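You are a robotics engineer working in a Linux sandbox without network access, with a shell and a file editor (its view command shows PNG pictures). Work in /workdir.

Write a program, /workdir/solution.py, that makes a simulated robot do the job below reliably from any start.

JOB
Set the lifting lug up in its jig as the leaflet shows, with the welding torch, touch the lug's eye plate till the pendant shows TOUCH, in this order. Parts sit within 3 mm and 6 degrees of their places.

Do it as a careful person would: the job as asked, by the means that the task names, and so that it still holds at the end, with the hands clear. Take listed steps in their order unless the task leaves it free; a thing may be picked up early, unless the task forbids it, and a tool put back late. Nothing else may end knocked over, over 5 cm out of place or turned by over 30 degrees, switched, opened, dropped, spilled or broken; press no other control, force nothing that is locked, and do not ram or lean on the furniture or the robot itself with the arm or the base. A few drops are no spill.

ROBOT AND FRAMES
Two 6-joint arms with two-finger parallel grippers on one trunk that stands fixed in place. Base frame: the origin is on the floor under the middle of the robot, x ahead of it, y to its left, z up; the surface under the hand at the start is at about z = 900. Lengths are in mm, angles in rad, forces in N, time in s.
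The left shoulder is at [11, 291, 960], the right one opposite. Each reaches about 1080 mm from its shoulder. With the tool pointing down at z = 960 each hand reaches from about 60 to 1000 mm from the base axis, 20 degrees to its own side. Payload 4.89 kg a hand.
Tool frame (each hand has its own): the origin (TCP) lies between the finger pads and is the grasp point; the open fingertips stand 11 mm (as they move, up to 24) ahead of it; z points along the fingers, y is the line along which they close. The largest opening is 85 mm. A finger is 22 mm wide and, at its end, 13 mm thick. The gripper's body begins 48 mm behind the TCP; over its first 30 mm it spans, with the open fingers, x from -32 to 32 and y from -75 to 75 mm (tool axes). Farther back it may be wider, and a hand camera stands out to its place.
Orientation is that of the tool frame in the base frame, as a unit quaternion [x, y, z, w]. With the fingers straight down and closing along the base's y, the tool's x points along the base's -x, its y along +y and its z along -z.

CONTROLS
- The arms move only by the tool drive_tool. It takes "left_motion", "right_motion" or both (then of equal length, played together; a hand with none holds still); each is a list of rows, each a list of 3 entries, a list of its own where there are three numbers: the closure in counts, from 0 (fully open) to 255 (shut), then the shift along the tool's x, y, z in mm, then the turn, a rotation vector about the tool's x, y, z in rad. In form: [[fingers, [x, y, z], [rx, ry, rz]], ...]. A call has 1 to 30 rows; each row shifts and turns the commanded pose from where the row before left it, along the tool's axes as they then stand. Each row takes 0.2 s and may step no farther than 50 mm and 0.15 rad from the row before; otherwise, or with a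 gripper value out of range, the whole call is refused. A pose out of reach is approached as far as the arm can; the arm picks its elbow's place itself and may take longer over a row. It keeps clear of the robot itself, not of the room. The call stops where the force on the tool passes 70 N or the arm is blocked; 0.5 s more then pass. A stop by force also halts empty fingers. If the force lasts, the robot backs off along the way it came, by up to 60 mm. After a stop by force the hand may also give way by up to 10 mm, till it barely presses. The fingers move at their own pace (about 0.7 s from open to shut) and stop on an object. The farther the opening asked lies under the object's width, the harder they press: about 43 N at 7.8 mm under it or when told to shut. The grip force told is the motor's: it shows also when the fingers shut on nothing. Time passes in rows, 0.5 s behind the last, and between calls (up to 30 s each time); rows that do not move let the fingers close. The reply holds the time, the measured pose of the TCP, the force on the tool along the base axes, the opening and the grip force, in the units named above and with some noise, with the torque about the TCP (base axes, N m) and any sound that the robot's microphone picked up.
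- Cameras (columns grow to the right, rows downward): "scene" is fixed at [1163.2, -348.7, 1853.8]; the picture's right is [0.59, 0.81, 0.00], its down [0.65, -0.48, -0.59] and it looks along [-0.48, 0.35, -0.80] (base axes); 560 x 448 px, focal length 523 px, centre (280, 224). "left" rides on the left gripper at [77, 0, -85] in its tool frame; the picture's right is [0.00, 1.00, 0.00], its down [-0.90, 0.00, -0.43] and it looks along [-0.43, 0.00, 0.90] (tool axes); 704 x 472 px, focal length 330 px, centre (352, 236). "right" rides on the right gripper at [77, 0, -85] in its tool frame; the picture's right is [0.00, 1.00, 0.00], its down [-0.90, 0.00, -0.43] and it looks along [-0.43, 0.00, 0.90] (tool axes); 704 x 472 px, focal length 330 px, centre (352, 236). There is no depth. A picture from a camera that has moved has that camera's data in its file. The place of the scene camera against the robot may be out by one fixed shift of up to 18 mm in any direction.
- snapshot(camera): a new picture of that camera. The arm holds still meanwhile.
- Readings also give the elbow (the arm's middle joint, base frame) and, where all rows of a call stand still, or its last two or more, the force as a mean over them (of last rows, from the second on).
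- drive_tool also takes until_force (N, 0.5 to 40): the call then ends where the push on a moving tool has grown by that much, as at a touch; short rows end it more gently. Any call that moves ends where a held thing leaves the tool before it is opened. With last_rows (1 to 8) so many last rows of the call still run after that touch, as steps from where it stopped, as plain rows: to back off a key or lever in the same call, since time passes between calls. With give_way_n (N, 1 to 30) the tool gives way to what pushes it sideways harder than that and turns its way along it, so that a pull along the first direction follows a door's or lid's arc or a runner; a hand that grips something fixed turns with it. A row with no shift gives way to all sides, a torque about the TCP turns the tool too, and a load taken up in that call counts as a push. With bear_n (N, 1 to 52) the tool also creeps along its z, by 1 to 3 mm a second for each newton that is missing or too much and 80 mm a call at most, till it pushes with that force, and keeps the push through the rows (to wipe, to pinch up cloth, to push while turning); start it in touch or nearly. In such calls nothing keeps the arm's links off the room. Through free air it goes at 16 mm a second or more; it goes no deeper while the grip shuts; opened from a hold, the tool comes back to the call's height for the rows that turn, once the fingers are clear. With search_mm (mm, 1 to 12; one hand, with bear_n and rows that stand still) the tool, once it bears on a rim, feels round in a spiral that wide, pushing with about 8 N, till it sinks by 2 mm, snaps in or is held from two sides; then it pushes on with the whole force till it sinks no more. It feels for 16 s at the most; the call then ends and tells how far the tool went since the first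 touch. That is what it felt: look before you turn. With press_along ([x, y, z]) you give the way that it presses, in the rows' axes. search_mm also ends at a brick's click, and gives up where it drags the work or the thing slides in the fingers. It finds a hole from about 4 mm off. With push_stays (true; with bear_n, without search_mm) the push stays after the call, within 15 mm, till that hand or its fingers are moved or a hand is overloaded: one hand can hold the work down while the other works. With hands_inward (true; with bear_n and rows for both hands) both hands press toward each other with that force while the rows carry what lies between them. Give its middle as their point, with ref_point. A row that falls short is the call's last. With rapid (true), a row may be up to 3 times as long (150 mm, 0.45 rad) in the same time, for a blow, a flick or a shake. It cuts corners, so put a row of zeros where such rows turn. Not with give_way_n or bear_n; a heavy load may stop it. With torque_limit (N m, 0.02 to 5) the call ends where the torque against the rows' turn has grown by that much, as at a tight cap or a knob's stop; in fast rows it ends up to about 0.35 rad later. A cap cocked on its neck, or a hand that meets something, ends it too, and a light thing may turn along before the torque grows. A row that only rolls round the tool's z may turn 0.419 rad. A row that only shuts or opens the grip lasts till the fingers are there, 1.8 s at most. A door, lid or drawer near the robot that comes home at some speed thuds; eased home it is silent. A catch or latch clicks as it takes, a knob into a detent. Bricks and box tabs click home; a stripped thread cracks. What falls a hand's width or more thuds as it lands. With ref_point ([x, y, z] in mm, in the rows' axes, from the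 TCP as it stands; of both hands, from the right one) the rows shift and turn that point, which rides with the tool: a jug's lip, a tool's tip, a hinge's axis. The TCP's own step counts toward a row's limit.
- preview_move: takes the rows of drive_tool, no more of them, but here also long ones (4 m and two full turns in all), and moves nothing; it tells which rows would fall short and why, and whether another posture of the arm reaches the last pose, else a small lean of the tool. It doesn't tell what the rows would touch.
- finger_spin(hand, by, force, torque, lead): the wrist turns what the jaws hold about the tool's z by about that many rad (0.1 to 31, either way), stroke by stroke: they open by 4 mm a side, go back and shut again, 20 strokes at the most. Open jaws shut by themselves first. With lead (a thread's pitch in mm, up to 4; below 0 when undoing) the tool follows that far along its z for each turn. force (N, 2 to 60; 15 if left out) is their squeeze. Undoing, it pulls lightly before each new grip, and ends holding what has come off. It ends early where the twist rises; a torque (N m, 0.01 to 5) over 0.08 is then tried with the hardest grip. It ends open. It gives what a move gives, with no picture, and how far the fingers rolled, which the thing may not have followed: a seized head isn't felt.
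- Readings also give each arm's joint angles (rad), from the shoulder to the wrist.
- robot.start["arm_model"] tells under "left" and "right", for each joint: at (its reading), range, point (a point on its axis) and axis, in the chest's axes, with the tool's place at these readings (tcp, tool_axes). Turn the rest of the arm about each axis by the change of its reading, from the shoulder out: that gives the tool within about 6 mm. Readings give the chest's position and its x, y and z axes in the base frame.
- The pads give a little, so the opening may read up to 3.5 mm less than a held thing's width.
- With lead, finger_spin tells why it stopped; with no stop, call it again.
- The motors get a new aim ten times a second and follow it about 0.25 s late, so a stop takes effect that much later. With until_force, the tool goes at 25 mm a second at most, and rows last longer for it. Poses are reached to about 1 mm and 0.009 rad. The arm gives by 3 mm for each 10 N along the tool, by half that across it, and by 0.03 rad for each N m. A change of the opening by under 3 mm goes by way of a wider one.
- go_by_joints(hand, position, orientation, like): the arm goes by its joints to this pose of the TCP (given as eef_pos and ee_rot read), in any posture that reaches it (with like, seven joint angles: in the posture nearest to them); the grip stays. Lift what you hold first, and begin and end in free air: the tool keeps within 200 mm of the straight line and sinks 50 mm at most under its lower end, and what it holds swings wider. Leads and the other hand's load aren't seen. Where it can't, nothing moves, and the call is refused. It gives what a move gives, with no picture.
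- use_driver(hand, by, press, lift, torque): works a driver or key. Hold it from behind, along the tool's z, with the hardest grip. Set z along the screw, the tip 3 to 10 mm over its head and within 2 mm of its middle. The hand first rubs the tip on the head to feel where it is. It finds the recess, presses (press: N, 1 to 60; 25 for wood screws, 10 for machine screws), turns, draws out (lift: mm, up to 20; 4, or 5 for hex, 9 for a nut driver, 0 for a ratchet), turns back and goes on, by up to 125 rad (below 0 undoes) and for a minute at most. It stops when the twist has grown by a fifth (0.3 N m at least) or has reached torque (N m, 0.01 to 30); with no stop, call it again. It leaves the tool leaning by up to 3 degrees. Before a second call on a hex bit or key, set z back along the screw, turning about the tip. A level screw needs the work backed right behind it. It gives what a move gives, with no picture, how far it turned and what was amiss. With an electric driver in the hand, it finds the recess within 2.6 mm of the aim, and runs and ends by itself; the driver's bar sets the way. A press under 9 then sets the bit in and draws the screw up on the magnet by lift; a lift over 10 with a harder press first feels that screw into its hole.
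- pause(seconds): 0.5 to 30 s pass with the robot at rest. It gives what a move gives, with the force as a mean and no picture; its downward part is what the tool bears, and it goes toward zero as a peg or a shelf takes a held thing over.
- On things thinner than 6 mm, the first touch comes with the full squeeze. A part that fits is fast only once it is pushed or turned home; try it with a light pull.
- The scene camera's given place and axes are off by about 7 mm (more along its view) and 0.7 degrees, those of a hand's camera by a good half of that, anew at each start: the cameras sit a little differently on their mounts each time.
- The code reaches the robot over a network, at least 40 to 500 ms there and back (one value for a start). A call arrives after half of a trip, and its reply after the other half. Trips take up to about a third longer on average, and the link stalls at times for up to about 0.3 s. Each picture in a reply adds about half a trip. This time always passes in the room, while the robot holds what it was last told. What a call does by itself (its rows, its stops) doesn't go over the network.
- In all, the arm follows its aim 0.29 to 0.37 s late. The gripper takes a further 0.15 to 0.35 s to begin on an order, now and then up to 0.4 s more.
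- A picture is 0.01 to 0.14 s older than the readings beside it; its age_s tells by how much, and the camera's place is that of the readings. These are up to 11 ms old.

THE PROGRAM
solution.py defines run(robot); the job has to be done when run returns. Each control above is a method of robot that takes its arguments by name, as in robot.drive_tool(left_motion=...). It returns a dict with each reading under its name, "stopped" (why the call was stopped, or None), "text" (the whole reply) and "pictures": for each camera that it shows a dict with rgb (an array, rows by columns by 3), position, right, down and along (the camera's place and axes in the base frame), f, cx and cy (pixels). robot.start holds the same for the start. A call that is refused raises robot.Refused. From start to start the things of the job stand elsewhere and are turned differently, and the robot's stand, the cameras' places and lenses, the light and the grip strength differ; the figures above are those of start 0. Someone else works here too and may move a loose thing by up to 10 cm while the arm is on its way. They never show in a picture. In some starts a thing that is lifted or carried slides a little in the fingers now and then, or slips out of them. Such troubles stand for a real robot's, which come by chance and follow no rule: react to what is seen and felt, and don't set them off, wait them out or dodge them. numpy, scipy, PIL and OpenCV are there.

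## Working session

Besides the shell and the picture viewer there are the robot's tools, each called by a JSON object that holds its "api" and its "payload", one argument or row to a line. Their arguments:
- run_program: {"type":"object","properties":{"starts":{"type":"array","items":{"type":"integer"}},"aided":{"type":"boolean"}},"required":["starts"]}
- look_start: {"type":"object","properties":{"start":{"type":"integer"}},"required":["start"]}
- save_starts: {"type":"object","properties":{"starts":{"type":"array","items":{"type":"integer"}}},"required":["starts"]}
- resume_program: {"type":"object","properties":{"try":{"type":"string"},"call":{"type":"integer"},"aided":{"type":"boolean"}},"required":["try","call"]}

Start 0 reads:
time: 0.0
left_eef_pos: [457.8, 124.0, 1187.5]
left_ee_rot: [0.0, 1.0, 0.0, 0.0]
left_contact_force: [0.0, -0.3, 0.2]
left_moment: [0.03, -0.02, -0.03]
left_width: 85.2
left_grasp_force: 0.1
left_joint angles: [0.367, -0.028, 0.0, 1.485, 1.456, 1.571, 0.367]
left_elbow: [44.9, 416.8, 1380.9]
right_eef_pos: [398.3, -257.0, 1275.6]
right_ee_rot: [0.0, 1.0, 0.0, 0.001]
right_contact_force: [0.5, -0.3, 0.0]
right_moment: [-0.04, 0.0, -0.01]
right_width: 85.1
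right_grasp_force: 0.1
right_joint angles: [0.084, -0.267, 0.0, 1.452, 1.185, 1.571, 0.084]
right_elbow: [-55.0, -420.7, 1371.7]
chest position: [0.0, 0.0, 960.0]
chest axes: [[1.0, -0.0002, 0.0], [0.0002, 1.0, 0.0], [0.0, 0.0, 1.0]]
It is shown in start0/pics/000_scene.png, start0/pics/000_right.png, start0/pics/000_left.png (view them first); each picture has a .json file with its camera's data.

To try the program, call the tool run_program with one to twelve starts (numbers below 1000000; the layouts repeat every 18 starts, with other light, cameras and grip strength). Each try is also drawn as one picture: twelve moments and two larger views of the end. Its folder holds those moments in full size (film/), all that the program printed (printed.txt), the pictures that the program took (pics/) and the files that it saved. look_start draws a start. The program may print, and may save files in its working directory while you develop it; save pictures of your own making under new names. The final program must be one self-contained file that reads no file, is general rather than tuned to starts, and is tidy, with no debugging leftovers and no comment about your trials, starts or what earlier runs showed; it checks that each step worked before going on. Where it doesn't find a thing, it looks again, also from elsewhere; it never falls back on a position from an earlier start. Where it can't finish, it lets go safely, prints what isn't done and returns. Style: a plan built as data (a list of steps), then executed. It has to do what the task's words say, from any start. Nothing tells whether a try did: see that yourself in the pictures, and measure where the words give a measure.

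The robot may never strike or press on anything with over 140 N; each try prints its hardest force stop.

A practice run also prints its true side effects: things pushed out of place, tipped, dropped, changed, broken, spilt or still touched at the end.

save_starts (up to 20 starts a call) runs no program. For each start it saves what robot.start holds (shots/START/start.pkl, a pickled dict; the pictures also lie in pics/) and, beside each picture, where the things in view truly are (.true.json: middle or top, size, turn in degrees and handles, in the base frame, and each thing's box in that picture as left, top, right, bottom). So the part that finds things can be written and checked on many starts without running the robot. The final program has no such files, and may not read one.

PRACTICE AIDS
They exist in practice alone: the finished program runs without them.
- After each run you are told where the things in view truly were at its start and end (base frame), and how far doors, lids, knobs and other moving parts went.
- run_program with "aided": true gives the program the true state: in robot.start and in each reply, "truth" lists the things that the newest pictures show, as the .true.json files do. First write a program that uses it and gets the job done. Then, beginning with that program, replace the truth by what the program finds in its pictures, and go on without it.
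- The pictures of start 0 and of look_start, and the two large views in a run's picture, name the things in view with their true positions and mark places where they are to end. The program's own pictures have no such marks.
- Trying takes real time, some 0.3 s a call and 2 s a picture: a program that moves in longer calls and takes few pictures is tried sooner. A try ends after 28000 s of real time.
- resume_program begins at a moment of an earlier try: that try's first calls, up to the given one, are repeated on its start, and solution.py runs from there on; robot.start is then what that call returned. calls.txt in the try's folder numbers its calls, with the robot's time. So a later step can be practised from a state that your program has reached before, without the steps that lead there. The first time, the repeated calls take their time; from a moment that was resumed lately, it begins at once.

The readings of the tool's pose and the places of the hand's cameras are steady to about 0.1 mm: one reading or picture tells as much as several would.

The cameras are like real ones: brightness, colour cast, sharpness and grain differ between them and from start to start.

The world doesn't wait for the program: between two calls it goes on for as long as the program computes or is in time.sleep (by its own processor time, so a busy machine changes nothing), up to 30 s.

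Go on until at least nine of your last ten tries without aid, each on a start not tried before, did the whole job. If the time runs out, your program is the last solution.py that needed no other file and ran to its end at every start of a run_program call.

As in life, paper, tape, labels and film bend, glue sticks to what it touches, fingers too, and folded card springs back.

```bash
cd /workdir; ls -laR . | head -50; cat start0/pics/*.json
```

```text
.:
total 16
drwxr-xr-x  4 agent agent 4096 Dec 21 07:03 .
drwxr-xr-x 22 root  root  4096 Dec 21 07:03 ..
drwxr-xr-x  2 agent agent 4096 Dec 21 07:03 pics
drwxr-xr-x  3 agent agent 4096 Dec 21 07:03 start0

./pics:
total 8
drwxr-xr-x 2 agent agent 4096 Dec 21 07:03 .
drwxr-xr-x 4 agent agent 4096 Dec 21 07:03 ..

./start0:
total 12
drwxr-xr-x 3 agent agent 4096 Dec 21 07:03 .
drwxr-xr-x 4 agent agent 4096 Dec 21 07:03 ..
drwxr-xr-x 2 agent agent 4096 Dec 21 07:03 pics

./start0/pics:
total 1292
drwxr-xr-x 2 agent agent   4096 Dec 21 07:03 .
drwxr-xr-x 3 agent agent   4096 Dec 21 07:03 ..
-rw-r--r-- 1 agent agent    193 Jan  1  1970 000_left.json
-rw-r--r-- 1 agent agent 428278 Jan  1  1970 000_left.png
-rw-r--r-- 1 agent agent    196 Jan  1  1970 000_right.json
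-rw-r--r-- 1 agent agent 438040 Jan  1  1970 000_right.png
-rw-r--r-- 1 agent agent    197 Jan  1  1970 000_scene.json
-rw-r--r-- 1 agent agent 431633 Jan  1  1970 000_scene.png
{"position": [382.1, 124.8, 1273.1], "right": [0.0007, 1.0, -0.0001], "down": [0.903, -0.0006, 0.4296], "along": [0.4296, -0.0004, -0.903], "f": 329.6, "cx": 352.0, "cy": 236.0, "age_s": 0.099}{"position": [321.7, -257.6, 1360.0], "right": [0.0006, 1.0, -0.0001], "down": [0.9025, -0.0005, 0.4306], "along": [0.4306, -0.0004, -0.9025], "f": 329.6, "cx": 352.0, "cy": 236.0, "age_s": 0.099}{"position": [1163.2, -348.7, 1853.8], "right": [0.5918, 0.8061, 0.0], "down": [0.6482, -0.4759, -0.5944], "along": [-0.4792, 0.3518, -0.8042], "f": 523.2, "cx": 280.0, "cy": 224.0, "age_s": 0.092}
```

View /workdir/start0/pics/000_scene.png

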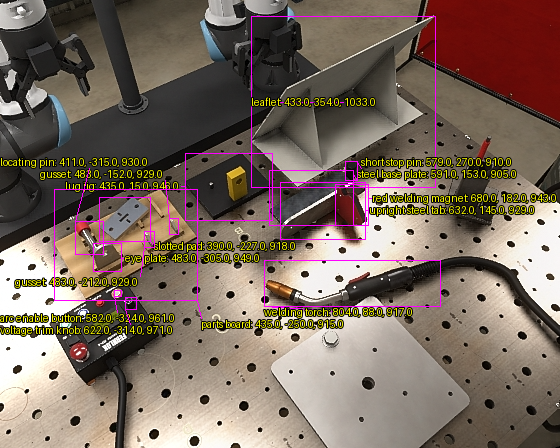

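View /workdir/start0/pics/000_left.png

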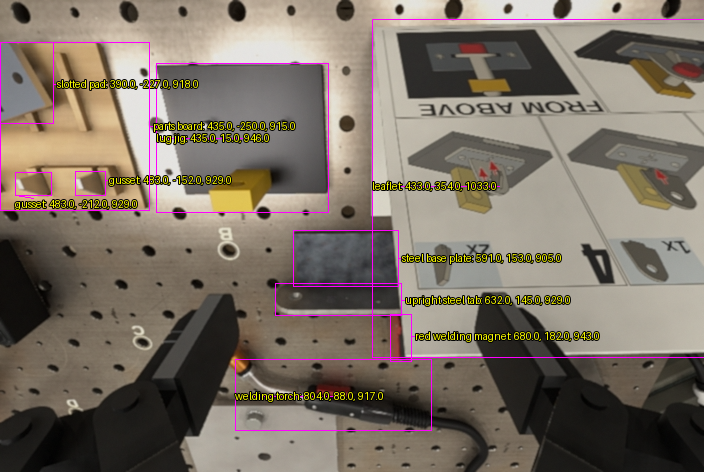

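View /workdir/start0/pics/000_right.png

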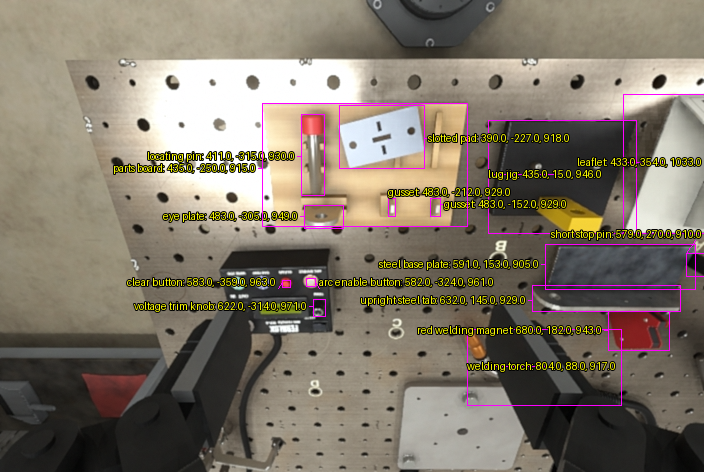

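{"api": "save_starts", "payload": {
  "starts": [0,1,2,3,4,5,6,7,8,9,10,11,12,13,14,15,16,17]
}}

```text
shots/0: start.pkl, pics/000_scene.true.json, pics/000_right.true.json, pics/000_left.true.json
shots/1: start.pkl, pics/000_scene.true.json, pics/000_right.true.json, pics/000_left.true.json
shots/2: start.pkl, pics/000_scene.true.json, pics/000_right.true.json, pics/000_left.true.json
shots/3: start.pkl, pics/000_scene.true.json, pics/000_right.true.json, pics/000_left.true.json
shots/4: start.pkl, pics/000_scene.true.json, pics/000_right.true.json, pics/000_left.true.json
shots/5: start.pkl, pics/000_scene.true.json, pics/000_right.true.json, pics/000_left.true.json
shots/6: start.pkl, pics/000_scene.true.json, pics/000_right.true.json, pics/000_left.true.json
shots/7: start.pkl, pics/000_scene.true.json, pics/000_right.true.json, pics/000_left.true.json
shots/8: start.pkl, pics/000_scene.true.json, pics/000_right.true.json, pics/000_left.true.json
shots/9: start.pkl, pics/000_scene.true.json, pics/000_right.true.json, pics/000_left.true.json
shots/10: start.pkl, pics/000_scene.true.json, pics/000_right.true.json, pics/000_left.true.json
shots/11: start.pkl, pics/000_scene.true.json, pics/000_right.true.json, pics/000_left.true.json
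shots/12: start.pkl, pics/000_scene.true.json, pics/000_right.true.json, pics/000_left.true.json
shots/13: start.pkl, pics/000_scene.true.json, pics/000_right.true.json, pics/000_left.true.json
shots/14: start.pkl, pics/000_scene.true.json, pics/000_right.true.json, pics/000_left.true.json
shots/15: start.pkl, pics/000_scene.true.json, pics/000_right.true.json, pics/000_left.true.json
shots/16: start.pkl, pics/000_scene.true.json, pics/000_right.true.json, pics/000_left.true.json
shots/17: start.pkl, pics/000_scene.true.json, pics/000_right.true.json, pics/000_left.true.json
```

```bash
cd /workdir; ls -R shots/0; for f in shots/0/pics/*.true.json; do echo $f; cat $f; echo; done; nproc; free -g; python3 -c "import cv2, scipy, numpy; print(cv2.__version__, scipy.__version__, numpy.__version__)"; pip list 2>/dev/null
```

```text
shots/0:
pics
start.pkl

shots/0/pics:
000_left.json
000_left.png
000_left.true.json
000_right.json
000_right.png
000_right.true.json
000_scene.json
000_scene.png
000_scene.true.json
shots/0/pics/000_left.true.json
{"time_s": 0.0, "things": [{"name": "lug jig", "centre": [435.0, 15.0, 946.0], "size": [160.0, 130.0, 92.0], "yaw": -90.0, "tilt": 0, "foot_top_z": [900.0, 992.0], "box": [156, 63, 328, 212]}, {"name": "slotted pad", "centre": [390.0, -227.0, 918.0], "size": [100.0, 56.0, 8.0], "yaw": -76.0, "tilt": 6, "foot_top_z": [908.0, 928.0], "box": [0, 42, 53, 123]}, {"name": "eye plate", "centre": [483.0, -305.0, 949.0], "size": [52.0, 6.0, 78.0], "yaw": -90.0, "tilt": 0, "foot_top_z": [910.0, 987.0]}, {"name": "gusset", "centre": [483.0, -152.0, 929.0], "size": [23.0, 5.0, 38.0], "yaw": 0.0, "tilt": 0, "foot_top_z": [910.0, 948.0], "box": [75, 171, 105, 195]}, {"name": "gusset", "centre": [483.0, -212.0, 929.0], "size": [23.0, 5.0, 38.0], "yaw":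 0.0, "tilt": 0, "foot_top_z": [910.0, 948.0], "box": [15, 172, 51, 195]}, {"name": "locating pin", "centre": [411.0, -315.0, 930.0], "size": [28.0, 28.0, 100.0], "yaw": -90.0, "tilt": 90, "foot_top_z": [915.0, 945.0]}, {"name": "welding torch", "centre": [804.0, 88.0, 917.0], "size": [212.0, 34.0, 301.0], "yaw": 118.0, "tilt": 90, "foot_top_z": [900.0, 934.0], "handles": [[850.0, 129.0, 917.0]], "box": [235, 359, 431, 430]}, {"name": "leaflet", "centre": [433.0, 354.0, 1033.0], "size": [420.0, 193.0, 265.0], "yaw": -89.0, "tilt": 0, "foot_top_z": [900.0, 1165.0], "box": [372, 19, 704, 357]}, {"name": "upright steel tab", "centre": [632.0, 145.0, 929.0], "size": [240.0, 6.0, 58.0], "yaw": -90.0, "tilt": 0, "foot_top_z": [900.0, 958.0], "box": [275, 283, 401, 315]}, {"name": "steel base plate", "centre": [591.0, 153.0, 905.0], "size": [205.0, 76.0, 10.0], "yaw": -90.0, "tilt": 0, "foot_top_z": [900.0, 909.0], "box": [293, 230, 398, 286]}, {"name": "short stop pin", "centre": [579.0, 270.0, 910.0], "size": [25.0, 25.0, 64.0], "yaw": -90.0, "tilt": 0, "foot_top_z": [878.0, 942.0]}, {"name": "red welding magnet", "centre": [680.0, 182.0, 943.0], "size": [88.0, 15.0, 86.0], "yaw": 0.0, "tilt": 0, "foot_top_z": [900.0, 986.0], "box": [390, 314, 411, 361]}, {"name": "arc enable button", "centre": [582.0, -324.0, 961.0], "handles": [[582.0, -324.0, 964.0]], "moves": "slides", "axis": [0.0, 0.0, -1.0], "now": -0.0, "shut_open": [0.0, 2.0]}, {"name": "parts board", "centre": [435.0, -250.0, 915.0], "size": [260.0, 170.0, 31.0], "yaw": -90.0, "tilt": 0, "foot_top_z": [900.0, 931.0], "box": [0, 42, 149, 210]}, {"name": "clear button", "centre": [583.0, -359.0, 963.0], "handles": [[583.0, -359.0, 967.0]], "moves": "slides", "axis": [0.0, 0.0, -1.0], "now": -0.0, "shut_open": [0.0, 2.0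]}, {"name": "voltage trim knob", "centre": [622.0, -314.0, 971.0], "handles": [[622.0, -314.0, 975.0]], "moves": "turns", "axis": [0.0, 0.0, -1.0], "pivot": [622.0, -314.0, 960.0], "now": -0.0, "shut_open": [-90.0, 90.0]}]}
shots/0/pics/000_right.true.json
{"time_s": 0.0, "things": [{"name": "lug jig", "centre": [435.0, 15.0, 946.0], "size": [160.0, 130.0, 92.0], "yaw": -90.0, "tilt": 0, "foot_top_z": [900.0, 992.0], "box": [488, 120, 636, 233]}, {"name": "slotted pad", "centre": [390.0, -227.0, 918.0], "size": [100.0, 56.0, 8.0], "yaw": -76.0, "tilt": 6, "foot_top_z": [908.0, 928.0], "box": [339, 105, 424, 168]}, {"name": "eye plate", "centre": [483.0, -305.0, 949.0], "size": [52.0, 6.0, 78.0], "yaw": -90.0, "tilt": 0, "foot_top_z": [910.0, 987.0], "box": [304, 205, 343, 228]}, {"name": "gusset", "centre": [483.0, -152.0, 929.0], "size": [23.0, 5.0, 38.0], "yaw": 0.0, "tilt": 0, "foot_top_z": [910.0, 948.0], "box": [430, 198, 440, 216]}, {"name": "gusset", "centre": [483.0, -212.0, 929.0], "size": [23.0, 5.0, 38.0], "yaw": 0.0, "tilt": 0, "foot_top_z": [910.0, 948.0], "box": [388, 198, 395, 216]}, {"name": "locating pin", "centre": [411.0, -315.0, 930.0], "size": [28.0, 28.0, 100.0], "yaw": -90.0, "tilt": 90, "foot_top_z": [915.0, 945.0], "box": [301, 114, 324, 195]}, {"name": "welding torch", "centre": [804.0, 88.0, 917.0], "size": [212.0, 34.0, 301.0], "yaw": 118.0, "tilt": 90, "foot_top_z": [900.0, 934.0], "handles": [[850.0, 129.0, 917.0]], "box": [467, 329, 621, 405]}, {"name": "leaflet", "centre": [433.0, 354.0, 1033.0], "size": [420.0, 193.0, 265.0], "yaw": -89.0, "tilt": 0, "foot_top_z": [900.0, 1165.0], "box": [623, 94, 704, 233]}, {"name": "upright steel tab", "centre": [632.0, 145.0, 929.0], "size": [240.0, 6.0, 58.0], "yaw": -90.0, "tilt": 0, "foot_top_z":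 [900.0, 958.0], "box": [532, 285, 680, 311]}, {"name": "steel base plate", "centre": [591.0, 153.0, 905.0], "size": [205.0, 76.0, 10.0], "yaw": -90.0, "tilt": 0, "foot_top_z": [900.0, 909.0], "box": [545, 244, 695, 289]}, {"name": "short stop pin", "centre": [579.0, 270.0, 910.0], "size": [25.0, 25.0, 64.0], "yaw": -90.0, "tilt": 0, "foot_top_z": [878.0, 942.0], "box": [686, 253, 704, 276]}, {"name": "red welding magnet", "centre": [680.0, 182.0, 943.0], "size": [88.0, 15.0, 86.0], "yaw": 0.0, "tilt": 0, "foot_top_z": [900.0, 986.0], "box": [608, 311, 669, 350]}, {"name": "arc enable button", "centre": [582.0, -324.0, 961.0], "handles": [[582.0, -324.0, 964.0]], "moves": "slides", "axis": [0.0, 0.0, -1.0], "now": -0.0, "shut_open": [0.0, 2.0], "box": [306, 278, 315, 286]}, {"name": "parts board", "centre": [435.0, -250.0, 915.0], "size": [260.0, 170.0, 31.0], "yaw": -90.0, "tilt": 0, "foot_top_z": [900.0, 931.0], "box": [262, 103, 467, 226]}, {"name": "clear button", "centre": [583.0, -359.0, 963.0], "handles": [[583.0, -359.0, 967.0]], "moves": "slides", "axis": [0.0, 0.0, -1.0], "now": -0.0, "shut_open": [0.0, 2.0], "box": [282, 280, 290, 287]}, {"name": "voltage trim knob", "centre": [622.0, -314.0, 971.0], "handles": [[622.0, -314.0, 975.0]], "moves": "turns", "axis": [0.0, 0.0, -1.0], "pivot": [622.0, -314.0, 960.0], "now": -0.0, "shut_open": [-90.0, 90.0], "box": [313, 299, 325, 316]}]}
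shots/0/pics/000_scene.true.json
{"time_s": 0.0, "things": [{"name": "lug jig", "centre": [435.0, 15.0, 946.0], "size": [160.0, 130.0, 92.0], "yaw": -90.0, "tilt": 0, "foot_top_z": [900.0, 992.0], "box": [185, 153, 272, 220]}, {"name": "slotted pad", "centre": [390.0, -227.0, 918.0], "size": [100.0, 56.0, 8.0], "yaw": -76.0, "tilt": 6, "foot_top_z": [908.0, 928.0], "box": [99, 197, 150, 241]}, {"name": "eye plate", "centre": [483.0, -305.0, 949.0], "size": [52.0, 6.0, 78.0], "yaw": -90.0, "tilt": 0, "foot_top_z": [910.0, 987.0], "box": [93, 243, 121, 271]}, {"name": "gusset", "centre": [483.0, -152.0, 929.0], "size": [23.0, 5.0, 38.0], "yaw": 0.0, "tilt": 0, "foot_top_z": [910.0, 948.0], "box": [169, 218, 178, 234]}, {"name": "gusset", "centre": [483.0, -212.0, 929.0], "size": [23.0, 5.0, 38.0], "yaw": 0.0, "tilt": 0, "foot_top_z": [910.0, 948.0], "box": [144, 231, 154, 247]}, {"name": "locating pin", "centre": [411.0, -315.0, 930.0], "size": [28.0, 28.0, 100.0], "yaw": -90.0, "tilt": 90, "foot_top_z": [915.0, 945.0], "box": [75, 221, 103, 254]}, {"name": "welding torch", "centre": [804.0, 88.0, 917.0], "size": [212.0, 34.0, 301.0], "yaw": 118.0, "tilt": 90, "foot_top_z": [900.0, 934.0], "handles": [[850.0, 129.0, 917.0]], "box": [264, 260, 440, 306]}, {"name": "leaflet", "centre": [433.0, 354.0, 1033.0], "size": [420.0, 193.0, 265.0], "yaw": -89.0, "tilt": 0, "foot_top_z": [900.0, 1165.0], "box": [251, 16, 435, 187]}, {"name": "upright steel tab", "centre": [632.0, 145.0, 929.0], "size": [240.0, 6.0, 58.0], "yaw": -90.0, "tilt": 0, "foot_top_z": [900.0, 958.0], "box": [280, 182, 365, 239]}, {"name": "steel base plate", "centre": [591.0, 153.0, 905.0], "size": [205.0, 76.0, 10.0], "yaw": -90.0, "tilt": 0, "foot_top_z": [900.0, 909.0], "box": [269, 170, 353, 225]}, {"name":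 "short stop pin", "centre": [579.0, 270.0, 910.0], "size": [25.0, 25.0, 64.0], "yaw": -90.0, "tilt": 0, "foot_top_z": [878.0, 942.0], "box": [345, 161, 357, 180]}, {"name": "red welding magnet", "centre": [680.0, 182.0, 943.0], "size": [88.0, 15.0, 86.0], "yaw": 0.0, "tilt": 0, "foot_top_z": [900.0, 986.0], "box": [335, 184, 368, 225]}, {"name": "arc enable button", "centre": [582.0, -324.0, 961.0], "handles": [[582.0, -324.0, 964.0]], "moves": "slides", "axis": [0.0, 0.0, -1.0], "now": -0.0, "shut_open": [0.0, 2.0], "box": [114, 290, 121, 296]}, {"name": "parts board", "centre": [435.0, -250.0, 915.0], "size": [260.0, 170.0, 31.0], "yaw": -90.0, "tilt": 0, "foot_top_z": [900.0, 931.0], "box": [54, 189, 197, 300]}, {"name": "clear button", "centre": [583.0, -359.0, 963.0], "handles": [[583.0, -359.0, 967.0]], "moves": "slides", "axis": [0.0, 0.0, -1.0], "now": -0.0, "shut_open": [0.0, 2.0]}, {"name": "voltage trim knob", "centre": [622.0, -314.0, 971.0], "handles": [[622.0, -314.0, 975.0]], "moves": "turns", "axis": [0.0, 0.0, -1.0], "pivot": [622.0, -314.0, 960.0], "now": -0.0, "shut_open": [-90.0, 90.0], "box": [125, 297, 136, 309]}]}
2
               total        used        free      shared  buff/cache   available
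Mem:               3           0           3           0           0           3
Swap:              0           0           0
4.12.0 1.16.1 2.3.5
```

```bash
cd /workdir; cat > /tmp/a.py <<'E'
import json,glob,pickle,numpy as np
from PIL import Image
for s in range(18):
    th={}
    for c in ['scene','left','right']:
        for t in json.load(open(f'shots/{s}/pics/000_{c}.true.json'))['things']:
            th[(t['name'],tuple(t['centre']))]=t
    st=pickle.load(open(f'shots/{s}/start.pkl','rb'))
    print('---',s, st['left_eef_pos'],st['right_eef_pos'],st['pictures']['scene']['position'], st['chest position'] if 'chest position' in st else '')
    for k,t in sorted(th.items()):
        if t['name'] in ('short stop pin','red welding magnet','voltage trim knob','steel base plate','clear button'): continue
        print('   ',t['name'],t['centre'],t.get('size'),t.get('yaw'),t.get('tilt'),t.get('handles',''))
print({k:v for k,v in st.items() if k!='pictures'})
W=Image.new('RGB',(560*3,448*3))
for j in range(2):
  for s in range(9):
    W.paste(Image.open(f'shots/{s+9*j}/pics/000_scene.png'),((s%3)*560,(s//3)*448))
  W.save(f'/tmp/scenes{j}.png')
E
python3 /tmp/a.py
```

```text
--- 0 [457.8, 124.0, 1187.5] [398.3, -257.0, 1275.6] [1163.2 -348.7 1853.8] [0.0, 0.0, 960.0]
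    arc enable button [582.0, -324.0, 961.0] None None None [[582.0, -324.0, 964.0]]
    eye plate [483.0, -305.0, 949.0] [52.0, 6.0, 78.0] -90.0 0 
    gusset [483.0, -212.0, 929.0] [23.0, 5.0, 38.0] 0.0 0 
    gusset [483.0, -152.0, 929.0] [23.0, 5.0, 38.0] 0.0 0 
    leaflet [433.0, 354.0, 1033.0] [420.0, 193.0, 265.0] -89.0 0 
    locating pin [411.0, -315.0, 930.0] [28.0, 28.0, 100.0] -90.0 90 
    lug jig [435.0, 15.0, 946.0] [160.0, 130.0, 92.0] -90.0 0 
    parts board [435.0, -250.0, 915.0] [260.0, 170.0, 31.0] -90.0 0 
    slotted pad [390.0, -227.0, 918.0] [100.0, 56.0, 8.0] -76.0 6 
    upright steel tab [632.0, 145.0, 929.0] [240.0, 6.0, 58.0] -90.0 0 
    welding torch [804.0, 88.0, 917.0] [212.0, 34.0, 301.0] 118.0 90 [[850.0, 129.0, 917.0]]
--- 1 [440.3, 175.6, 1241.3] [502.1, -249.4, 1226.0] [1310.5  763.4 1734.2] [-0.1, -0.0, 960.0]
    arc enable button [732.0, -224.0, 961.0] None None None [[732.0, -224.0, 964.0]]
    control pendant [781.0, -275.0, 933.0] [155.0, 142.0, 66.0] -88.0 0 
    emergency stop button [812.0, -329.0, 979.0] None None None [[812.0, -329.0, 983.0]]
    eye plate [633.0, -205.0, 949.0] [52.0, 6.0, 78.0] -90.0 0 
    gas test button [735.0, -294.0, 961.0] None None None [[735.0, -294.0, 964.0]]
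    gusset [633.0, -112.0, 929.0] [23.0, 5.0, 38.0] 0.0 0 
    gusset [633.0, -52.0, 929.0] [23.0, 5.0, 38.0] 0.0 0 
    jog direction switch [777.0, -331.0, 964.0] None None None [[777.0, -330.0, 967.0]]
    locating pin [561.0, -215.0, 930.0] [28.0, 28.0, 100.0] -90.0 90 
    lug jig [585.0, 115.0, 946.0] [160.0, 130.0, 92.0] -90.0 0 
    parts board [585.0, -150.0, 915.0] [260.0, 170.0, 31.0] -90.0 0 
    slotted pad [538.0, -36.0, 917.0] [100.0, 56.0, 8.0] 65.0 13 
    welding torch [954.0, 188.0, 917.0] [212.0, 34.0, 301.0] 118.0 90 [[1000.0, 229.0, 917.0]]
    wire jog button [736.0, -329.0, 961.0] None None None [[736.0, -329.0, 964.0]]
--- 2 [371.6, 111.4, 1261.9] [415.4, -228.8, 1259.6] [1594.5 -672.2 1804.9] [-0.1, -0.2, 959.9]
    arc enable button [732.0, -324.0, 961.0] None None None [[732.0, -324.0, 964.0]]
    eye plate [633.0, -305.0, 949.0] [52.0, 6.0, 78.0] -90.0 0 
    gusset [633.0, -212.0, 929.0] [23.0, 5.0, 38.0] 0.0 0 
    gusset [633.0, -152.0, 929.0] [23.0, 5.0, 38.0] 0.0 0 
    leaflet [585.0, 355.0, 1033.0] [420.0, 193.0, 265.0] -90.0 0 
    locating pin [561.0, -315.0, 930.0] [28.0, 28.0, 100.0] -90.0 90 
    lug jig [585.0, 15.0, 946.0] [160.0, 130.0, 92.0] -90.0 0 
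    parts board [585.0, -250.0, 915.0] [260.0, 170.0, 31.0] -90.0 0 
    slotted pad [514.0, -153.0, 920.0] [100.0, 56.0, 8.0] 179.0 14 
    welding torch [954.0, 88.0, 917.0] [212.0, 34.0, 301.0] 118.0 90 [[1000.0, 129.0, 917.0]]
--- 3 [360.2, 144.2, 1275.0] [373.3, -106.2, 1240.3] [1357.1 -568.8 1976.7] [0.0, 0.0, 959.8]
    arc enable button [682.0, -224.0, 961.0] None None None [[682.0, -224.0, 964.0]]
    eye plate [583.0, -205.0, 949.0] [52.0, 6.0, 78.0] -90.0 0 
    gusset [583.0, -112.0, 929.0] [23.0, 5.0, 38.0] 0.0 0 
    gusset [583.0, -52.0, 929.0] [23.0, 5.0, 38.0] 0.0 0 
    locating pin [511.0, -215.0, 930.0] [28.0, 28.0, 100.0] -90.0 90 
    lug jig [535.0, 115.0, 946.0] [160.0, 130.0, 92.0] -90.0 0 
    parts board [535.0, -150.0, 915.0] [260.0, 170.0, 31.0] -90.0 0 
    slotted pad [456.0, -146.0, 912.0] [100.0, 56.0, 8.0] -179.0 0 
    welding torch [904.0, 188.0, 917.0] [212.0, 34.0, 301.0] 118.0 90 [[950.0, 229.0, 917.0]]
--- 4 [367.1, 125.7, 1261.0] [431.2, -196.8, 1238.4] [1217.7  748.3 1659.6] [-0.0, 0.0, 960.0]
    arc enable button [632.0, -274.0, 961.0] None None None [[632.0, -274.0, 964.0]]
    control pendant [681.0, -325.0, 933.0] [155.0, 142.0, 66.0] -88.0 0 
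    eye plate [550.0, -262.0, 949.0] [52.0, 6.0, 78.0] -86.0 0 
    gas test button [635.0, -344.0, 961.0] None None None [[635.0, -344.0, 964.0]]
    gusset [540.0, -110.0, 929.0] [23.0, 5.0, 38.0] 4.0 0 
    gusset [544.0, -169.0, 929.0] [23.0, 5.0, 38.0] 4.0 0 
    leaflet [485.0, 405.0, 1033.0] [420.0, 193.0, 265.0] -90.0 0 
    locating pin [479.0, -276.0, 930.0] [28.0, 28.0, 100.0] -86.0 90 
    lug jig [485.0, 65.0, 946.0] [160.0, 130.0, 92.0] -90.0 0 
    parts board [498.0, -211.0, 915.0] [260.0, 170.0, 31.0] -86.0 0 
    pendant power switch [712.0, -264.0, 964.0] None None None [[712.0, -265.0, 967.0]]
    slotted pad [439.0, -164.0, 920.0] [100.0, 56.0, 8.0] 48.0 0 
    welding torch [854.0, 138.0, 917.0] [212.0, 34.0, 301.0] 118.0 90 [[900.0, 179.0, 917.0]]
    wire jog button [636.0, -379.0, 961.0] None None None [[636.0, -379.0, 964.0]]
--- 5 [443.4, 167.6, 1254.8] [434.0, -191.4, 1262.7] [1206.8 1209.9 1768.7] [-0.2, -0.0, 960.2]
    arc enable button [732.0, -274.0, 961.0] None None None [[732.0, -274.0, 964.0]]
    eye plate [633.0, -255.0, 949.0] [52.0, 6.0, 78.0] -90.0 0 
    gusset [633.0, -162.0, 929.0] [23.0, 5.0, 38.0] 0.0 0 
    gusset [633.0, -102.0, 929.0] [23.0, 5.0, 38.0] 0.0 0 
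    leaflet [585.0, 405.0, 1033.0] [420.0, 193.0, 265.0] -90.0 0 
    locating pin [561.0, -265.0, 930.0] [28.0, 28.0, 100.0] -90.0 90 
    lug jig [585.0, 65.0, 946.0] [160.0, 130.0, 92.0] -90.0 0 
    parts board [585.0, -200.0, 915.0] [260.0, 170.0, 31.0] -90.0 0 
    slotted pad [523.0, -143.0, 920.0] [100.0, 56.0, 8.0] 137.0 0 
    welding torch [954.0, 138.0, 917.0] [212.0, 34.0, 301.0] 118.0 90 [[1000.0, 179.0, 917.0]]
--- 6 [570.1, 282.1, 1170.1] [458.9, -120.7, 1191.3] [1322.1 -466.3 2101.6] [-0.1, 0.0, 959.9]
    arc enable button [682.0, -174.0, 961.0] None None None [[682.0, -174.0, 964.0]]
    eye plate [583.0, -155.0, 949.0] [52.0, 6.0, 78.0] -90.0 0 
    gas test button [685.0, -244.0, 961.0] None None None [[685.0, -244.0, 964.0]]
    gusset [583.0, -62.0, 929.0] [23.0, 5.0, 38.0] 0.0 0 
    gusset [583.0, -2.0, 929.0] [23.0, 5.0, 38.0] 0.0 0 
    leaflet [535.0, 505.0, 1033.0] [420.0, 193.0, 265.0] -90.0 0 
    locating pin [511.0, -164.0, 930.0] [28.0, 28.0, 100.0] -90.0 90 
    lug jig [545.0, 154.0, 946.0] [160.0, 130.0, 92.0] 117.0 0 
    parts board [535.0, -100.0, 915.0] [260.0, 170.0, 31.0] -90.0 0 
    slotted pad [472.0, -17.0, 920.0] [100.0, 56.0, 8.0] 93.0 0 
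    upright steel tab [732.0, 295.0, 929.0] [240.0, 6.0, 58.0] -90.0 0 
    welding torch [904.0, 238.0, 917.0] [212.0, 34.0, 301.0] 118.0 90 [[950.0, 279.0, 917.0]]
--- 7 [442.4, 170.7, 1211.3] [485.4, -280.6, 1189.4] [1251.  -505.4 2157.1] [0.1, -0.1, 960.0]
    arc enable button [632.0, -324.0, 961.0] None None None [[632.0, -324.0, 964.0]]
    control pendant [681.0, -375.0, 933.0] [155.0, 142.0, 66.0] -88.0 0 
    eye plate [533.0, -305.0, 949.0] [52.0, 6.0, 78.0] -90.0 0 
    gas test button [635.0, -394.0, 961.0] None None None [[635.0, -394.0, 964.0]]
    gusset [533.0, -212.0, 929.0] [23.0, 5.0, 38.0] 0.0 0 
    gusset [533.0, -152.0, 929.0] [23.0, 5.0, 38.0] 0.0 0 
    leaflet [485.0, 355.0, 1033.0] [420.0, 193.0, 265.0] -90.0 0 
    locating pin [461.0, -314.0, 930.0] [28.0, 28.0, 100.0] -90.0 90 
    lug jig [467.0, 39.0, 946.0] [160.0, 130.0, 92.0] 165.0 0 
    parts board [485.0, -250.0, 915.0] [260.0, 170.0, 31.0] -90.0 0 
    pendant power switch [712.0, -314.0, 964.0] None None None [[712.0, -315.0, 967.0]]
    slotted pad [410.0, -163.0, 920.0] [100.0, 56.0, 8.0] -43.0 0 
    welding torch [854.0, 88.0, 917.0] [212.0, 34.0, 301.0] 118.0 90 [[900.0, 129.0, 917.0]]
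    wire jog button [636.0, -429.0, 961.0] None None None [[636.0, -429.0, 964.0]]
--- 8 [504.5, 244.4, 1224.2] [457.3, -126.3, 1185.5] [1059.1  936.6 1662.6] [0.2, -0.1, 960.1]
    arc enable button [682.0, -224.0, 961.0] None None None [[682.0, -224.0, 964.0]]
    eye plate [597.0, -174.0, 949.0] [52.0, 6.0, 78.0] -92.0 0 
    gusset [600.0, -81.0, 929.0] [23.0, 5.0, 38.0] -2.0 0 
    gusset [601.0, -21.0, 929.0] [23.0, 5.0, 38.0] -2.0 0 
    leaflet [535.0, 455.0, 1033.0] [420.0, 193.0, 265.0] -90.0 0 
    locating pin [525.0, -182.0, 930.0] [28.0, 28.0, 100.0] -92.0 90 
    lug jig [535.0, 115.0, 946.0] [160.0, 130.0, 92.0] -90.0 0 
    parts board [551.0, -118.0, 915.0] [260.0, 170.0, 31.0] -92.0 0 
    pendant power switch [762.0, -214.0, 964.0] None None None [[762.0, -215.0, 967.0]]
    slotted pad [513.0, -47.0, 920.0] [100.0, 56.0, 8.0] -92.0 0 
    upright steel tab [732.0, 245.0, 929.0] [240.0, 6.0, 58.0] -90.0 0 
    welding torch [904.0, 188.0, 917.0] [212.0, 34.0, 301.0] 118.0 90 [[950.0, 229.0, 917.0]]
--- 9 [358.3, 149.2, 1270.6] [444.8, -164.3, 1249.4] [1103.3  615.9 1877.3] [-0.2, -0.0, 959.9]
    arc enable button [682.0, -224.0, 961.0] None None None [[682.0, -224.0, 964.0]]
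    control pendant [731.0, -275.0, 933.0] [155.0, 142.0, 66.0] -88.0 0 
    eye plate [583.0, -205.0, 949.0] [52.0, 6.0, 78.0] -90.0 0 
    gas test button [685.0, -294.0, 961.0] None None None [[685.0, -294.0, 964.0]]
    gusset [583.0, -112.0, 929.0] [23.0, 5.0, 38.0] 0.0 0 
    gusset [583.0, -52.0, 929.0] [23.0, 5.0, 38.0] 0.0 0 
    jog direction switch [727.0, -331.0, 964.0] None None None [[727.0, -330.0, 967.0]]
    locating pin [511.0, -215.0, 930.0] [28.0, 28.0, 100.0] -90.0 90 
    lug jig [525.0, 140.0, 946.0] [160.0, 130.0, 92.0] 14.0 0 
    parts board [535.0, -150.0, 915.0] [260.0, 170.0, 31.0] -90.0 0 
    pendant power switch [762.0, -214.0, 964.0] None None None [[762.0, -215.0, 967.0]]
    slotted pad [473.0, -64.0, 920.0] [100.0, 56.0, 8.0] -108.0 0 
    welding torch [904.0, 188.0, 917.0] [212.0, 34.0, 301.0] 118.0 90 [[950.0, 229.0, 917.0]]
    wire jog button [686.0, -329.0, 961.0] None None None [[686.0, -329.0, 964.0]]
--- 10 [375.7, 96.6, 1228.3] [458.4, -322.2, 1261.9] [1143.7 -563.  1651.3] [-0.1, 0.1, 959.9]
    arc enable button [582.0, -324.0, 961.0] None None None [[582.0, -324.0, 964.0]]
    eye plate [483.0, -305.0, 949.0] [52.0, 6.0, 78.0] -90.0 0 
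    gas test button [585.0, -394.0, 961.0] None None None [[585.0, -394.0, 964.0]]
    gusset [483.0, -212.0, 929.0] [23.0, 5.0, 38.0] 0.0 0 
    gusset [483.0, -152.0, 929.0] [23.0, 5.0, 38.0] 0.0 0 
    jog direction switch [627.0, -430.0, 964.0] None None None [[627.0, -430.0, 967.0]]
    leaflet [435.0, 355.0, 1033.0] [420.0, 193.0, 265.0] -90.0 0 
    locating pin [411.0, -314.0, 930.0] [28.0, 28.0, 100.0] -90.0 90 
    lug jig [408.0, -3.0, 946.0] [160.0, 130.0, 92.0] -41.0 0 
    parts board [435.0, -250.0, 915.0] [260.0, 170.0, 31.0] -90.0 0 
    pendant power switch [662.0, -314.0, 964.0] None None None [[662.0, -315.0, 967.0]]
    slotted pad [390.0, -208.0, 920.0] [100.0, 56.0, 8.0] 100.0 0 
    welding torch [804.0, 88.0, 917.0] [212.0, 34.0, 301.0] 118.0 90 [[850.0, 129.0, 917.0]]
    wire jog button [586.0, -429.0, 961.0] None None None [[586.0, -429.0, 964.0]]
--- 11 [507.3, 238.5, 1224.3] [442.0, -172.6, 1218.0] [1062.9  804.1 1779.3] [0.1, -0.1, 960.0]
    arc enable button [632.0, -224.0, 961.0] None None None [[632.0, -224.0, 964.0]]
    eye plate [533.0, -205.0, 949.0] [52.0, 6.0, 78.0] -90.0 0 
    gas test button [635.0, -294.0, 961.0] None None None [[635.0, -294.0, 964.0]]
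    gusset [533.0, -112.0, 929.0] [23.0, 5.0, 38.0] 0.0 0 
    gusset [533.0, -52.0, 929.0] [23.0, 5.0, 38.0] 0.0 0 
    leaflet [485.0, 455.0, 1033.0] [420.0, 193.0, 265.0] -90.0 0 
    locating pin [461.0, -214.0, 930.0] [28.0, 28.0, 100.0] -90.0 90 
    lug jig [485.0, 115.0, 946.0] [160.0, 130.0, 92.0] -90.0 0 
    parts board [485.0, -150.0, 915.0] [260.0, 170.0, 31.0] -90.0 0 
    slotted pad [404.0, -60.0, 918.0] [100.0, 56.0, 8.0] -89.0 30 
    upright steel tab [682.0, 245.0, 929.0] [240.0, 6.0, 58.0] -90.0 0 
    welding torch [854.0, 188.0, 917.0] [212.0, 34.0, 301.0] 118.0 90 [[900.0, 229.0, 917.0]]
--- 12 [418.7, 223.1, 1270.3] [455.3, -133.0, 1207.3] [1163.1 -532.9 1636. ] [-0.1, 0.0, 960.0]
    arc enable button [682.0, -224.0, 961.0] None None None [[682.0, -224.0, 964.0]]
    control pendant [731.0, -275.0, 933.0] [155.0, 142.0, 66.0] -88.0 0 
    eye plate [583.0, -205.0, 949.0] [52.0, 6.0, 78.0] -90.0 0 
    gas test button [685.0, -294.0, 961.0] None None None [[685.0, -294.0, 964.0]]
    gusset [583.0, -112.0, 929.0] [23.0, 5.0, 38.0] 0.0 0 
    gusset [583.0, -52.0, 929.0] [23.0, 5.0, 38.0] 0.0 0 
    leaflet [534.0, 455.0, 1033.0] [420.0, 193.0, 265.0] -90.0 0 
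    locating pin [511.0, -214.0, 930.0] [28.0, 28.0, 100.0] -90.0 90 
    lug jig [528.0, 105.0, 946.0] [160.0, 130.0, 92.0] 71.0 0 
    parts board [535.0, -150.0, 915.0] [260.0, 170.0, 31.0] -90.0 0 
    pendant power switch [762.0, -214.0, 964.0] None None None [[762.0, -215.0, 967.0]]
    slotted pad [498.0, -111.0, 920.0] [100.0, 56.0, 8.0] -105.0 8 
    welding torch [904.0, 188.0, 917.0] [212.0, 34.0, 301.0] 118.0 90 [[950.0, 229.0, 917.0]]
    wire jog button [686.0, -329.0, 961.0] None None None [[686.0, -329.0, 964.0]]
--- 13 [422.5, 215.6, 1262.7] [378.2, -87.1, 1226.3] [1114.6 -374.9 1705.2] [-0.1, -0.3, 960.0]
    arc enable button [582.0, -174.0, 961.0] None None None [[582.0, -174.0, 964.0]]
    eye plate [483.0, -155.0, 949.0] [52.0, 6.0, 78.0] -90.0 0 
    gas test button [585.0, -244.0, 961.0] None None None [[585.0, -244.0, 964.0]]
    gusset [483.0, -62.0, 929.0] [23.0, 5.0, 38.0] 0.0 0 
    gusset [483.0, -2.0, 929.0] [23.0, 5.0, 38.0] 0.0 0 
    leaflet [435.0, 505.0, 1033.0] [420.0, 193.0, 265.0] -90.0 0 
    locating pin [411.0, -165.0, 930.0] [28.0, 28.0, 100.0] -90.0 90 
    lug jig [386.0, 113.0, 946.0] [160.0, 130.0, 92.0] -179.0 0 
    parts board [435.0, -100.0, 915.0] [260.0, 170.0, 31.0] -90.0 0 
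    pendant power switch [662.0, -164.0, 964.0] None None None [[662.0, -165.0, 967.0]]
    slotted pad [540.0, 99.0, 904.0] [100.0, 56.0, 8.0] 158.0 0 
    upright steel tab [632.0, 295.0, 929.0] [240.0, 6.0, 58.0] -90.0 0 
    welding torch [804.0, 238.0, 917.0] [212.0, 34.0, 301.0] 118.0 90 [[850.0, 279.0, 917.0]]
    wire jog button [586.0, -279.0, 961.0] None None None [[586.0, -279.0, 964.0]]
--- 14 [431.7, 196.3, 1263.3] [455.2, -132.9, 1208.3] [1225.2 -532.8 1592.3] [-0.0, 0.0, 960.1]
    arc enable button [732.0, -224.0, 961.0] None None None [[732.0, -224.0, 964.0]]
    control pendant [781.0, -275.0, 933.0] [155.0, 142.0, 66.0] -88.0 0 
    eye plate [633.0, -205.0, 949.0] [52.0, 6.0, 78.0] -90.0 0 
    gas test button [735.0, -294.0, 961.0] None None None [[735.0, -294.0, 964.0]]
    gusset [633.0, -112.0, 929.0] [23.0, 5.0, 38.0] 0.0 0 
    gusset [633.0, -52.0, 929.0] [23.0, 5.0, 38.0] 0.0 0 
    leaflet [585.0, 455.0, 1033.0] [420.0, 193.0, 265.0] -90.0 0 
    locating pin [561.0, -214.0, 930.0] [28.0, 28.0, 100.0] -90.0 90 
    lug jig [552.0, 113.0, 946.0] [160.0, 130.0, 92.0] 132.0 0 
    parts board [585.0, -150.0, 915.0] [260.0, 170.0, 31.0] -90.0 0 
    pendant power switch [812.0, -214.0, 964.0] None None None [[812.0, -215.0, 967.0]]
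    slotted pad [550.0, -123.0, 918.0] [100.0, 56.0, 8.0] 41.0 7 
    welding torch [954.0, 188.0, 917.0] [212.0, 34.0, 301.0] 118.0 90 [[1000.0, 229.0, 917.0]]
    wire jog button [736.0, -329.0, 961.0] None None None [[736.0, -329.0, 964.0]]
--- 15 [364.2, 133.9, 1269.8] [531.4, -177.6, 1180.9] [1153.6  906.9 2127.2] [-0.0, 0.2, 960.1]
    arc enable button [582.0, -224.0, 961.0] None None None [[582.0, -224.0, 964.0]]
    control pendant [631.0, -275.0, 933.0] [155.0, 142.0, 66.0] -88.0 0 
    emergency stop button [662.0, -329.0, 979.0] None None None [[662.0, -329.0, 983.0]]
    eye plate [483.0, -205.0, 949.0] [52.0, 6.0, 78.0] -90.0 0 
    gas test button [585.0, -294.0, 961.0] None None None [[585.0, -294.0, 964.0]]
    gusset [483.0, -112.0, 929.0] [23.0, 5.0, 38.0] 0.0 0 
    gusset [483.0, -52.0, 929.0] [23.0, 5.0, 38.0] 0.0 0 
    jog direction switch [627.0, -330.0, 964.0] None None None [[627.0, -330.0, 967.0]]
    locating pin [411.0, -214.0, 930.0] [28.0, 28.0, 100.0] -90.0 90 
    lug jig [437.0, 101.0, 946.0] [160.0, 130.0, 92.0] 177.0 0 
    pendant power switch [662.0, -214.0, 964.0] None None None [[662.0, -215.0, 967.0]]
    slotted pad [427.0, -94.0, 920.0] [100.0, 56.0, 8.0] -89.0 0 
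    welding torch [804.0, 188.0, 917.0] [212.0, 34.0, 301.0] 118.0 90 [[850.0, 229.0, 917.0]]
    wire jog button [586.0, -329.0, 961.0] None None None [[586.0, -329.0, 964.0]]
--- 16 [535.6, 165.1, 1177.8] [462.8, -316.5, 1243.8] [1156.9  685.5 1700.8] [-0.1, -0.1, 959.9]
    arc enable button [582.0, -324.0, 961.0] None None None [[582.0, -324.0, 964.0]]
    eye plate [483.0, -305.0, 949.0] [52.0, 6.0, 78.0] -90.0 0 
    gas test button [585.0, -394.0, 961.0] None None None [[585.0, -394.0, 964.0]]
    gusset [483.0, -212.0, 929.0] [23.0, 5.0, 38.0] 0.0 0 
    gusset [483.0, -152.0, 929.0] [23.0, 5.0, 38.0] 0.0 0 
    leaflet [435.0, 355.0, 1033.0] [420.0, 193.0, 265.0] -90.0 0 
    locating pin [411.0, -314.0, 930.0] [28.0, 28.0, 100.0] -90.0 90 
    lug jig [425.0, 4.0, 946.0] [160.0, 130.0, 92.0] 88.0 0 
    slotted pad [352.0, -150.0, 918.0] [100.0, 56.0, 8.0] -75.0 20 
    upright steel tab [632.0, 145.0, 929.0] [240.0, 6.0, 58.0] -90.0 0 
    welding torch [804.0, 88.0, 917.0] [212.0, 34.0, 301.0] 118.0 90 [[850.0, 129.0, 917.0]]
--- 17 [487.5, 276.9, 1210.4] [456.9, -127.4, 1193.5] [1017.2  829.6 1783.9] [0.2, 0.2, 960.0]
    arc enable button [682.0, -224.0, 961.0] None None None [[682.0, -224.0, 964.0]]
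    eye plate [583.0, -205.0, 949.0] [52.0, 6.0, 78.0] -90.0 0 
    gusset [583.0, -112.0, 929.0] [23.0, 5.0, 38.0] 0.0 0 
    gusset [583.0, -52.0, 929.0] [23.0, 5.0, 38.0] 0.0 0 
    leaflet [535.0, 455.0, 1033.0] [420.0, 193.0, 265.0] -90.0 0 
    locating pin [511.0, -214.0, 930.0] [28.0, 28.0, 100.0] -90.0 90 
    lug jig [501.0, 117.0, 946.0] [160.0, 130.0, 92.0] -105.0 0 
    parts board [535.0, -150.0, 915.0] [260.0, 170.0, 31.0] -90.0 0 
    pendant power switch [762.0, -214.0, 964.0] None None None [[762.0, -215.0, 967.0]]
    slotted pad [457.0, -118.0, 918.0] [100.0, 56.0, 8.0] -111.0 16 
    upright steel tab [732.0, 245.0, 929.0] [240.0, 6.0, 58.0] -90.0 0 
    welding torch [904.0, 188.0, 917.0] [212.0, 34.0, 301.0] 118.0 90 [[950.0, 229.0, 917.0]]
{'stopped': None, 'text': 'time: 0.0\nleft_eef_pos: [487.5, 276.9, 1210.4]\nleft_ee_rot: [0.0, 1.0, 0.0, 0.0]\nleft_contact_force: [0.1, 0.0, 0.6]\nleft_moment: [-0.02, 0.01, -0.02]\nleft_width: 85.3\nleft_grasp_force: 0.0\nleft_joint angles: [0.021, -0.131, 0.0, 1.518, 1.388, 1.571, 0.021]\nleft_elbow: [4.3, 414.3, 1380.6]\nright_eef_pos: [456.9, -127.4, 1193.5]\nright_ee_rot: [0.0, 1.0, 0.0, 0.001]\nright_contact_force: [-0.9, -0.5, 0.2]\nright_moment: [0.0, -0.01, 0.01]\nright_width: 84.8\nright_grasp_force: 0.2\nright_joint angles: [0.36, -0.033, 0.0, 1.475, 1.442, 1.571, 0.36]\nright_elbow: [43.4, -418.1, 1383.6]\nchest position: [0.2, 0.2, 960.0]\nchest axes: [[1.0, 0.0, 0.0], [0.0, 1.0, 0.0], [0.0, 0.0, 1.0]]', 'time': 0.0, 'left_eef_pos': [487.5, 276.9, 1210.4], 'left_ee_rot': [0.0, 1.0, 0.0, 0.0], 'left_contact_force': [0.1, 0.0, 0.6], 'left_moment': [-0.02, 0.01, -0.02], 'left_width': 85.3, 'left_grasp_force': 0.0, 'left_joint angles': [0.021, -0.131, 0.0, 1.518, 1.388, 1.571, 0.021], 'left_elbow': [4.3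, 414.3, 1380.6], 'right_eef_pos': [456.9, -127.4, 1193.5], 'right_ee_rot': [0.0, 1.0, 0.0, 0.001], 'right_contact_force': [-0.9, -0.5, 0.2], 'right_moment': [0.0, -0.01, 0.01], 'right_width': 84.8, 'right_grasp_force': 0.2, 'right_joint angles': [0.36, -0.033, 0.0, 1.475, 1.442, 1.571, 0.36], 'right_elbow': [43.4, -418.1, 1383.6], 'chest position': [0.2, 0.2, 960.0], 'chest axes': [[1.0, 0.0, 0.0], [0.0, 1.0, 0.0], [0.0, 0.0, 1.0]], 'arm_model': {'left': {'at': [0.02112, -0.1302, 0.0, 1.51844, 1.38823, 1.5708, 0.02112], 'range': [[-2.96706, 2.96706], [-1.65806, 1.95477], [0.0, 0.0], [0.03491, 2.86234], [-1.15192, 4.76475], [-2.96706, 2.96706], [-3.05433, 3.05433]], 'point': [[60.0, 420.0, 0.0], [57.1, 282.0, 0.0], [57.1, 282.0, 0.0], [4.7, 414.2, 421.4], [390.1, 406.0, 492.6], [387.4, 279.0, 492.6], [487.4, 276.9, 392.6]], 'axis': [[0.0, 0.0, -1.0], [0.0211, 0.9998, 0.0], [0.0, 0.0, 0.0], [0.0211, 0.9998, 0.0], [-0.0211, -0.9998, 0.0], [0.9998, -0.0211, 0.0], [0.0, 0.0, 1.0]], 'slides': [False, False, False, False, False, False, False], 'tcp': [487.4, 276.9, 250.5], 'tool_axes': [[-1.0, 0.0, 0.0], [0.0, 1.0, 0.0], [0.0, 0.0, -1.0]]}, 'right': {'at': [0.36006, -0.03368, 0.0, 1.47463, 1.44199, 1.57097, 0.35989], 'range': [[-2.96706, 2.96706], [-1.65806, 1.95477], [0.0, 0.0], [0.03491, 2.86234], [-1.15192, 4.76475], [-2.96706, 2.96706], [-3.05433, 3.05433]], 'point': [[60.0, -420.0, 0.0], [11.4, -290.8, 0.0], [11.4, -290.8, 0.0], [44.2, -418.5, 424.8], [407.9, -281.5, 475.5], [363.2, -162.7, 475.5], [456.9, -127.4, 375.6]], 'axis': [[0.0, 0.0, 1.0], [-0.3523, 0.9359, 0.0], [0.0, 0.0, 0.0], [-0.3523, 0.9359, 0.0], [0.3523, -0.9359, 0.0], [-0.9359, -0.3523, -0.001], [0.001, 0.0002, -1.0]], 'slides': [False, False, False, False, False, False, False], 'tcp': [457.0, -127.4, 233.6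], 'tool_axes': [[-1.0, -0.0001, -0.001], [-0.0001, 1.0, 0.0002], [0.001, 0.0002, -1.0]]}}}
```

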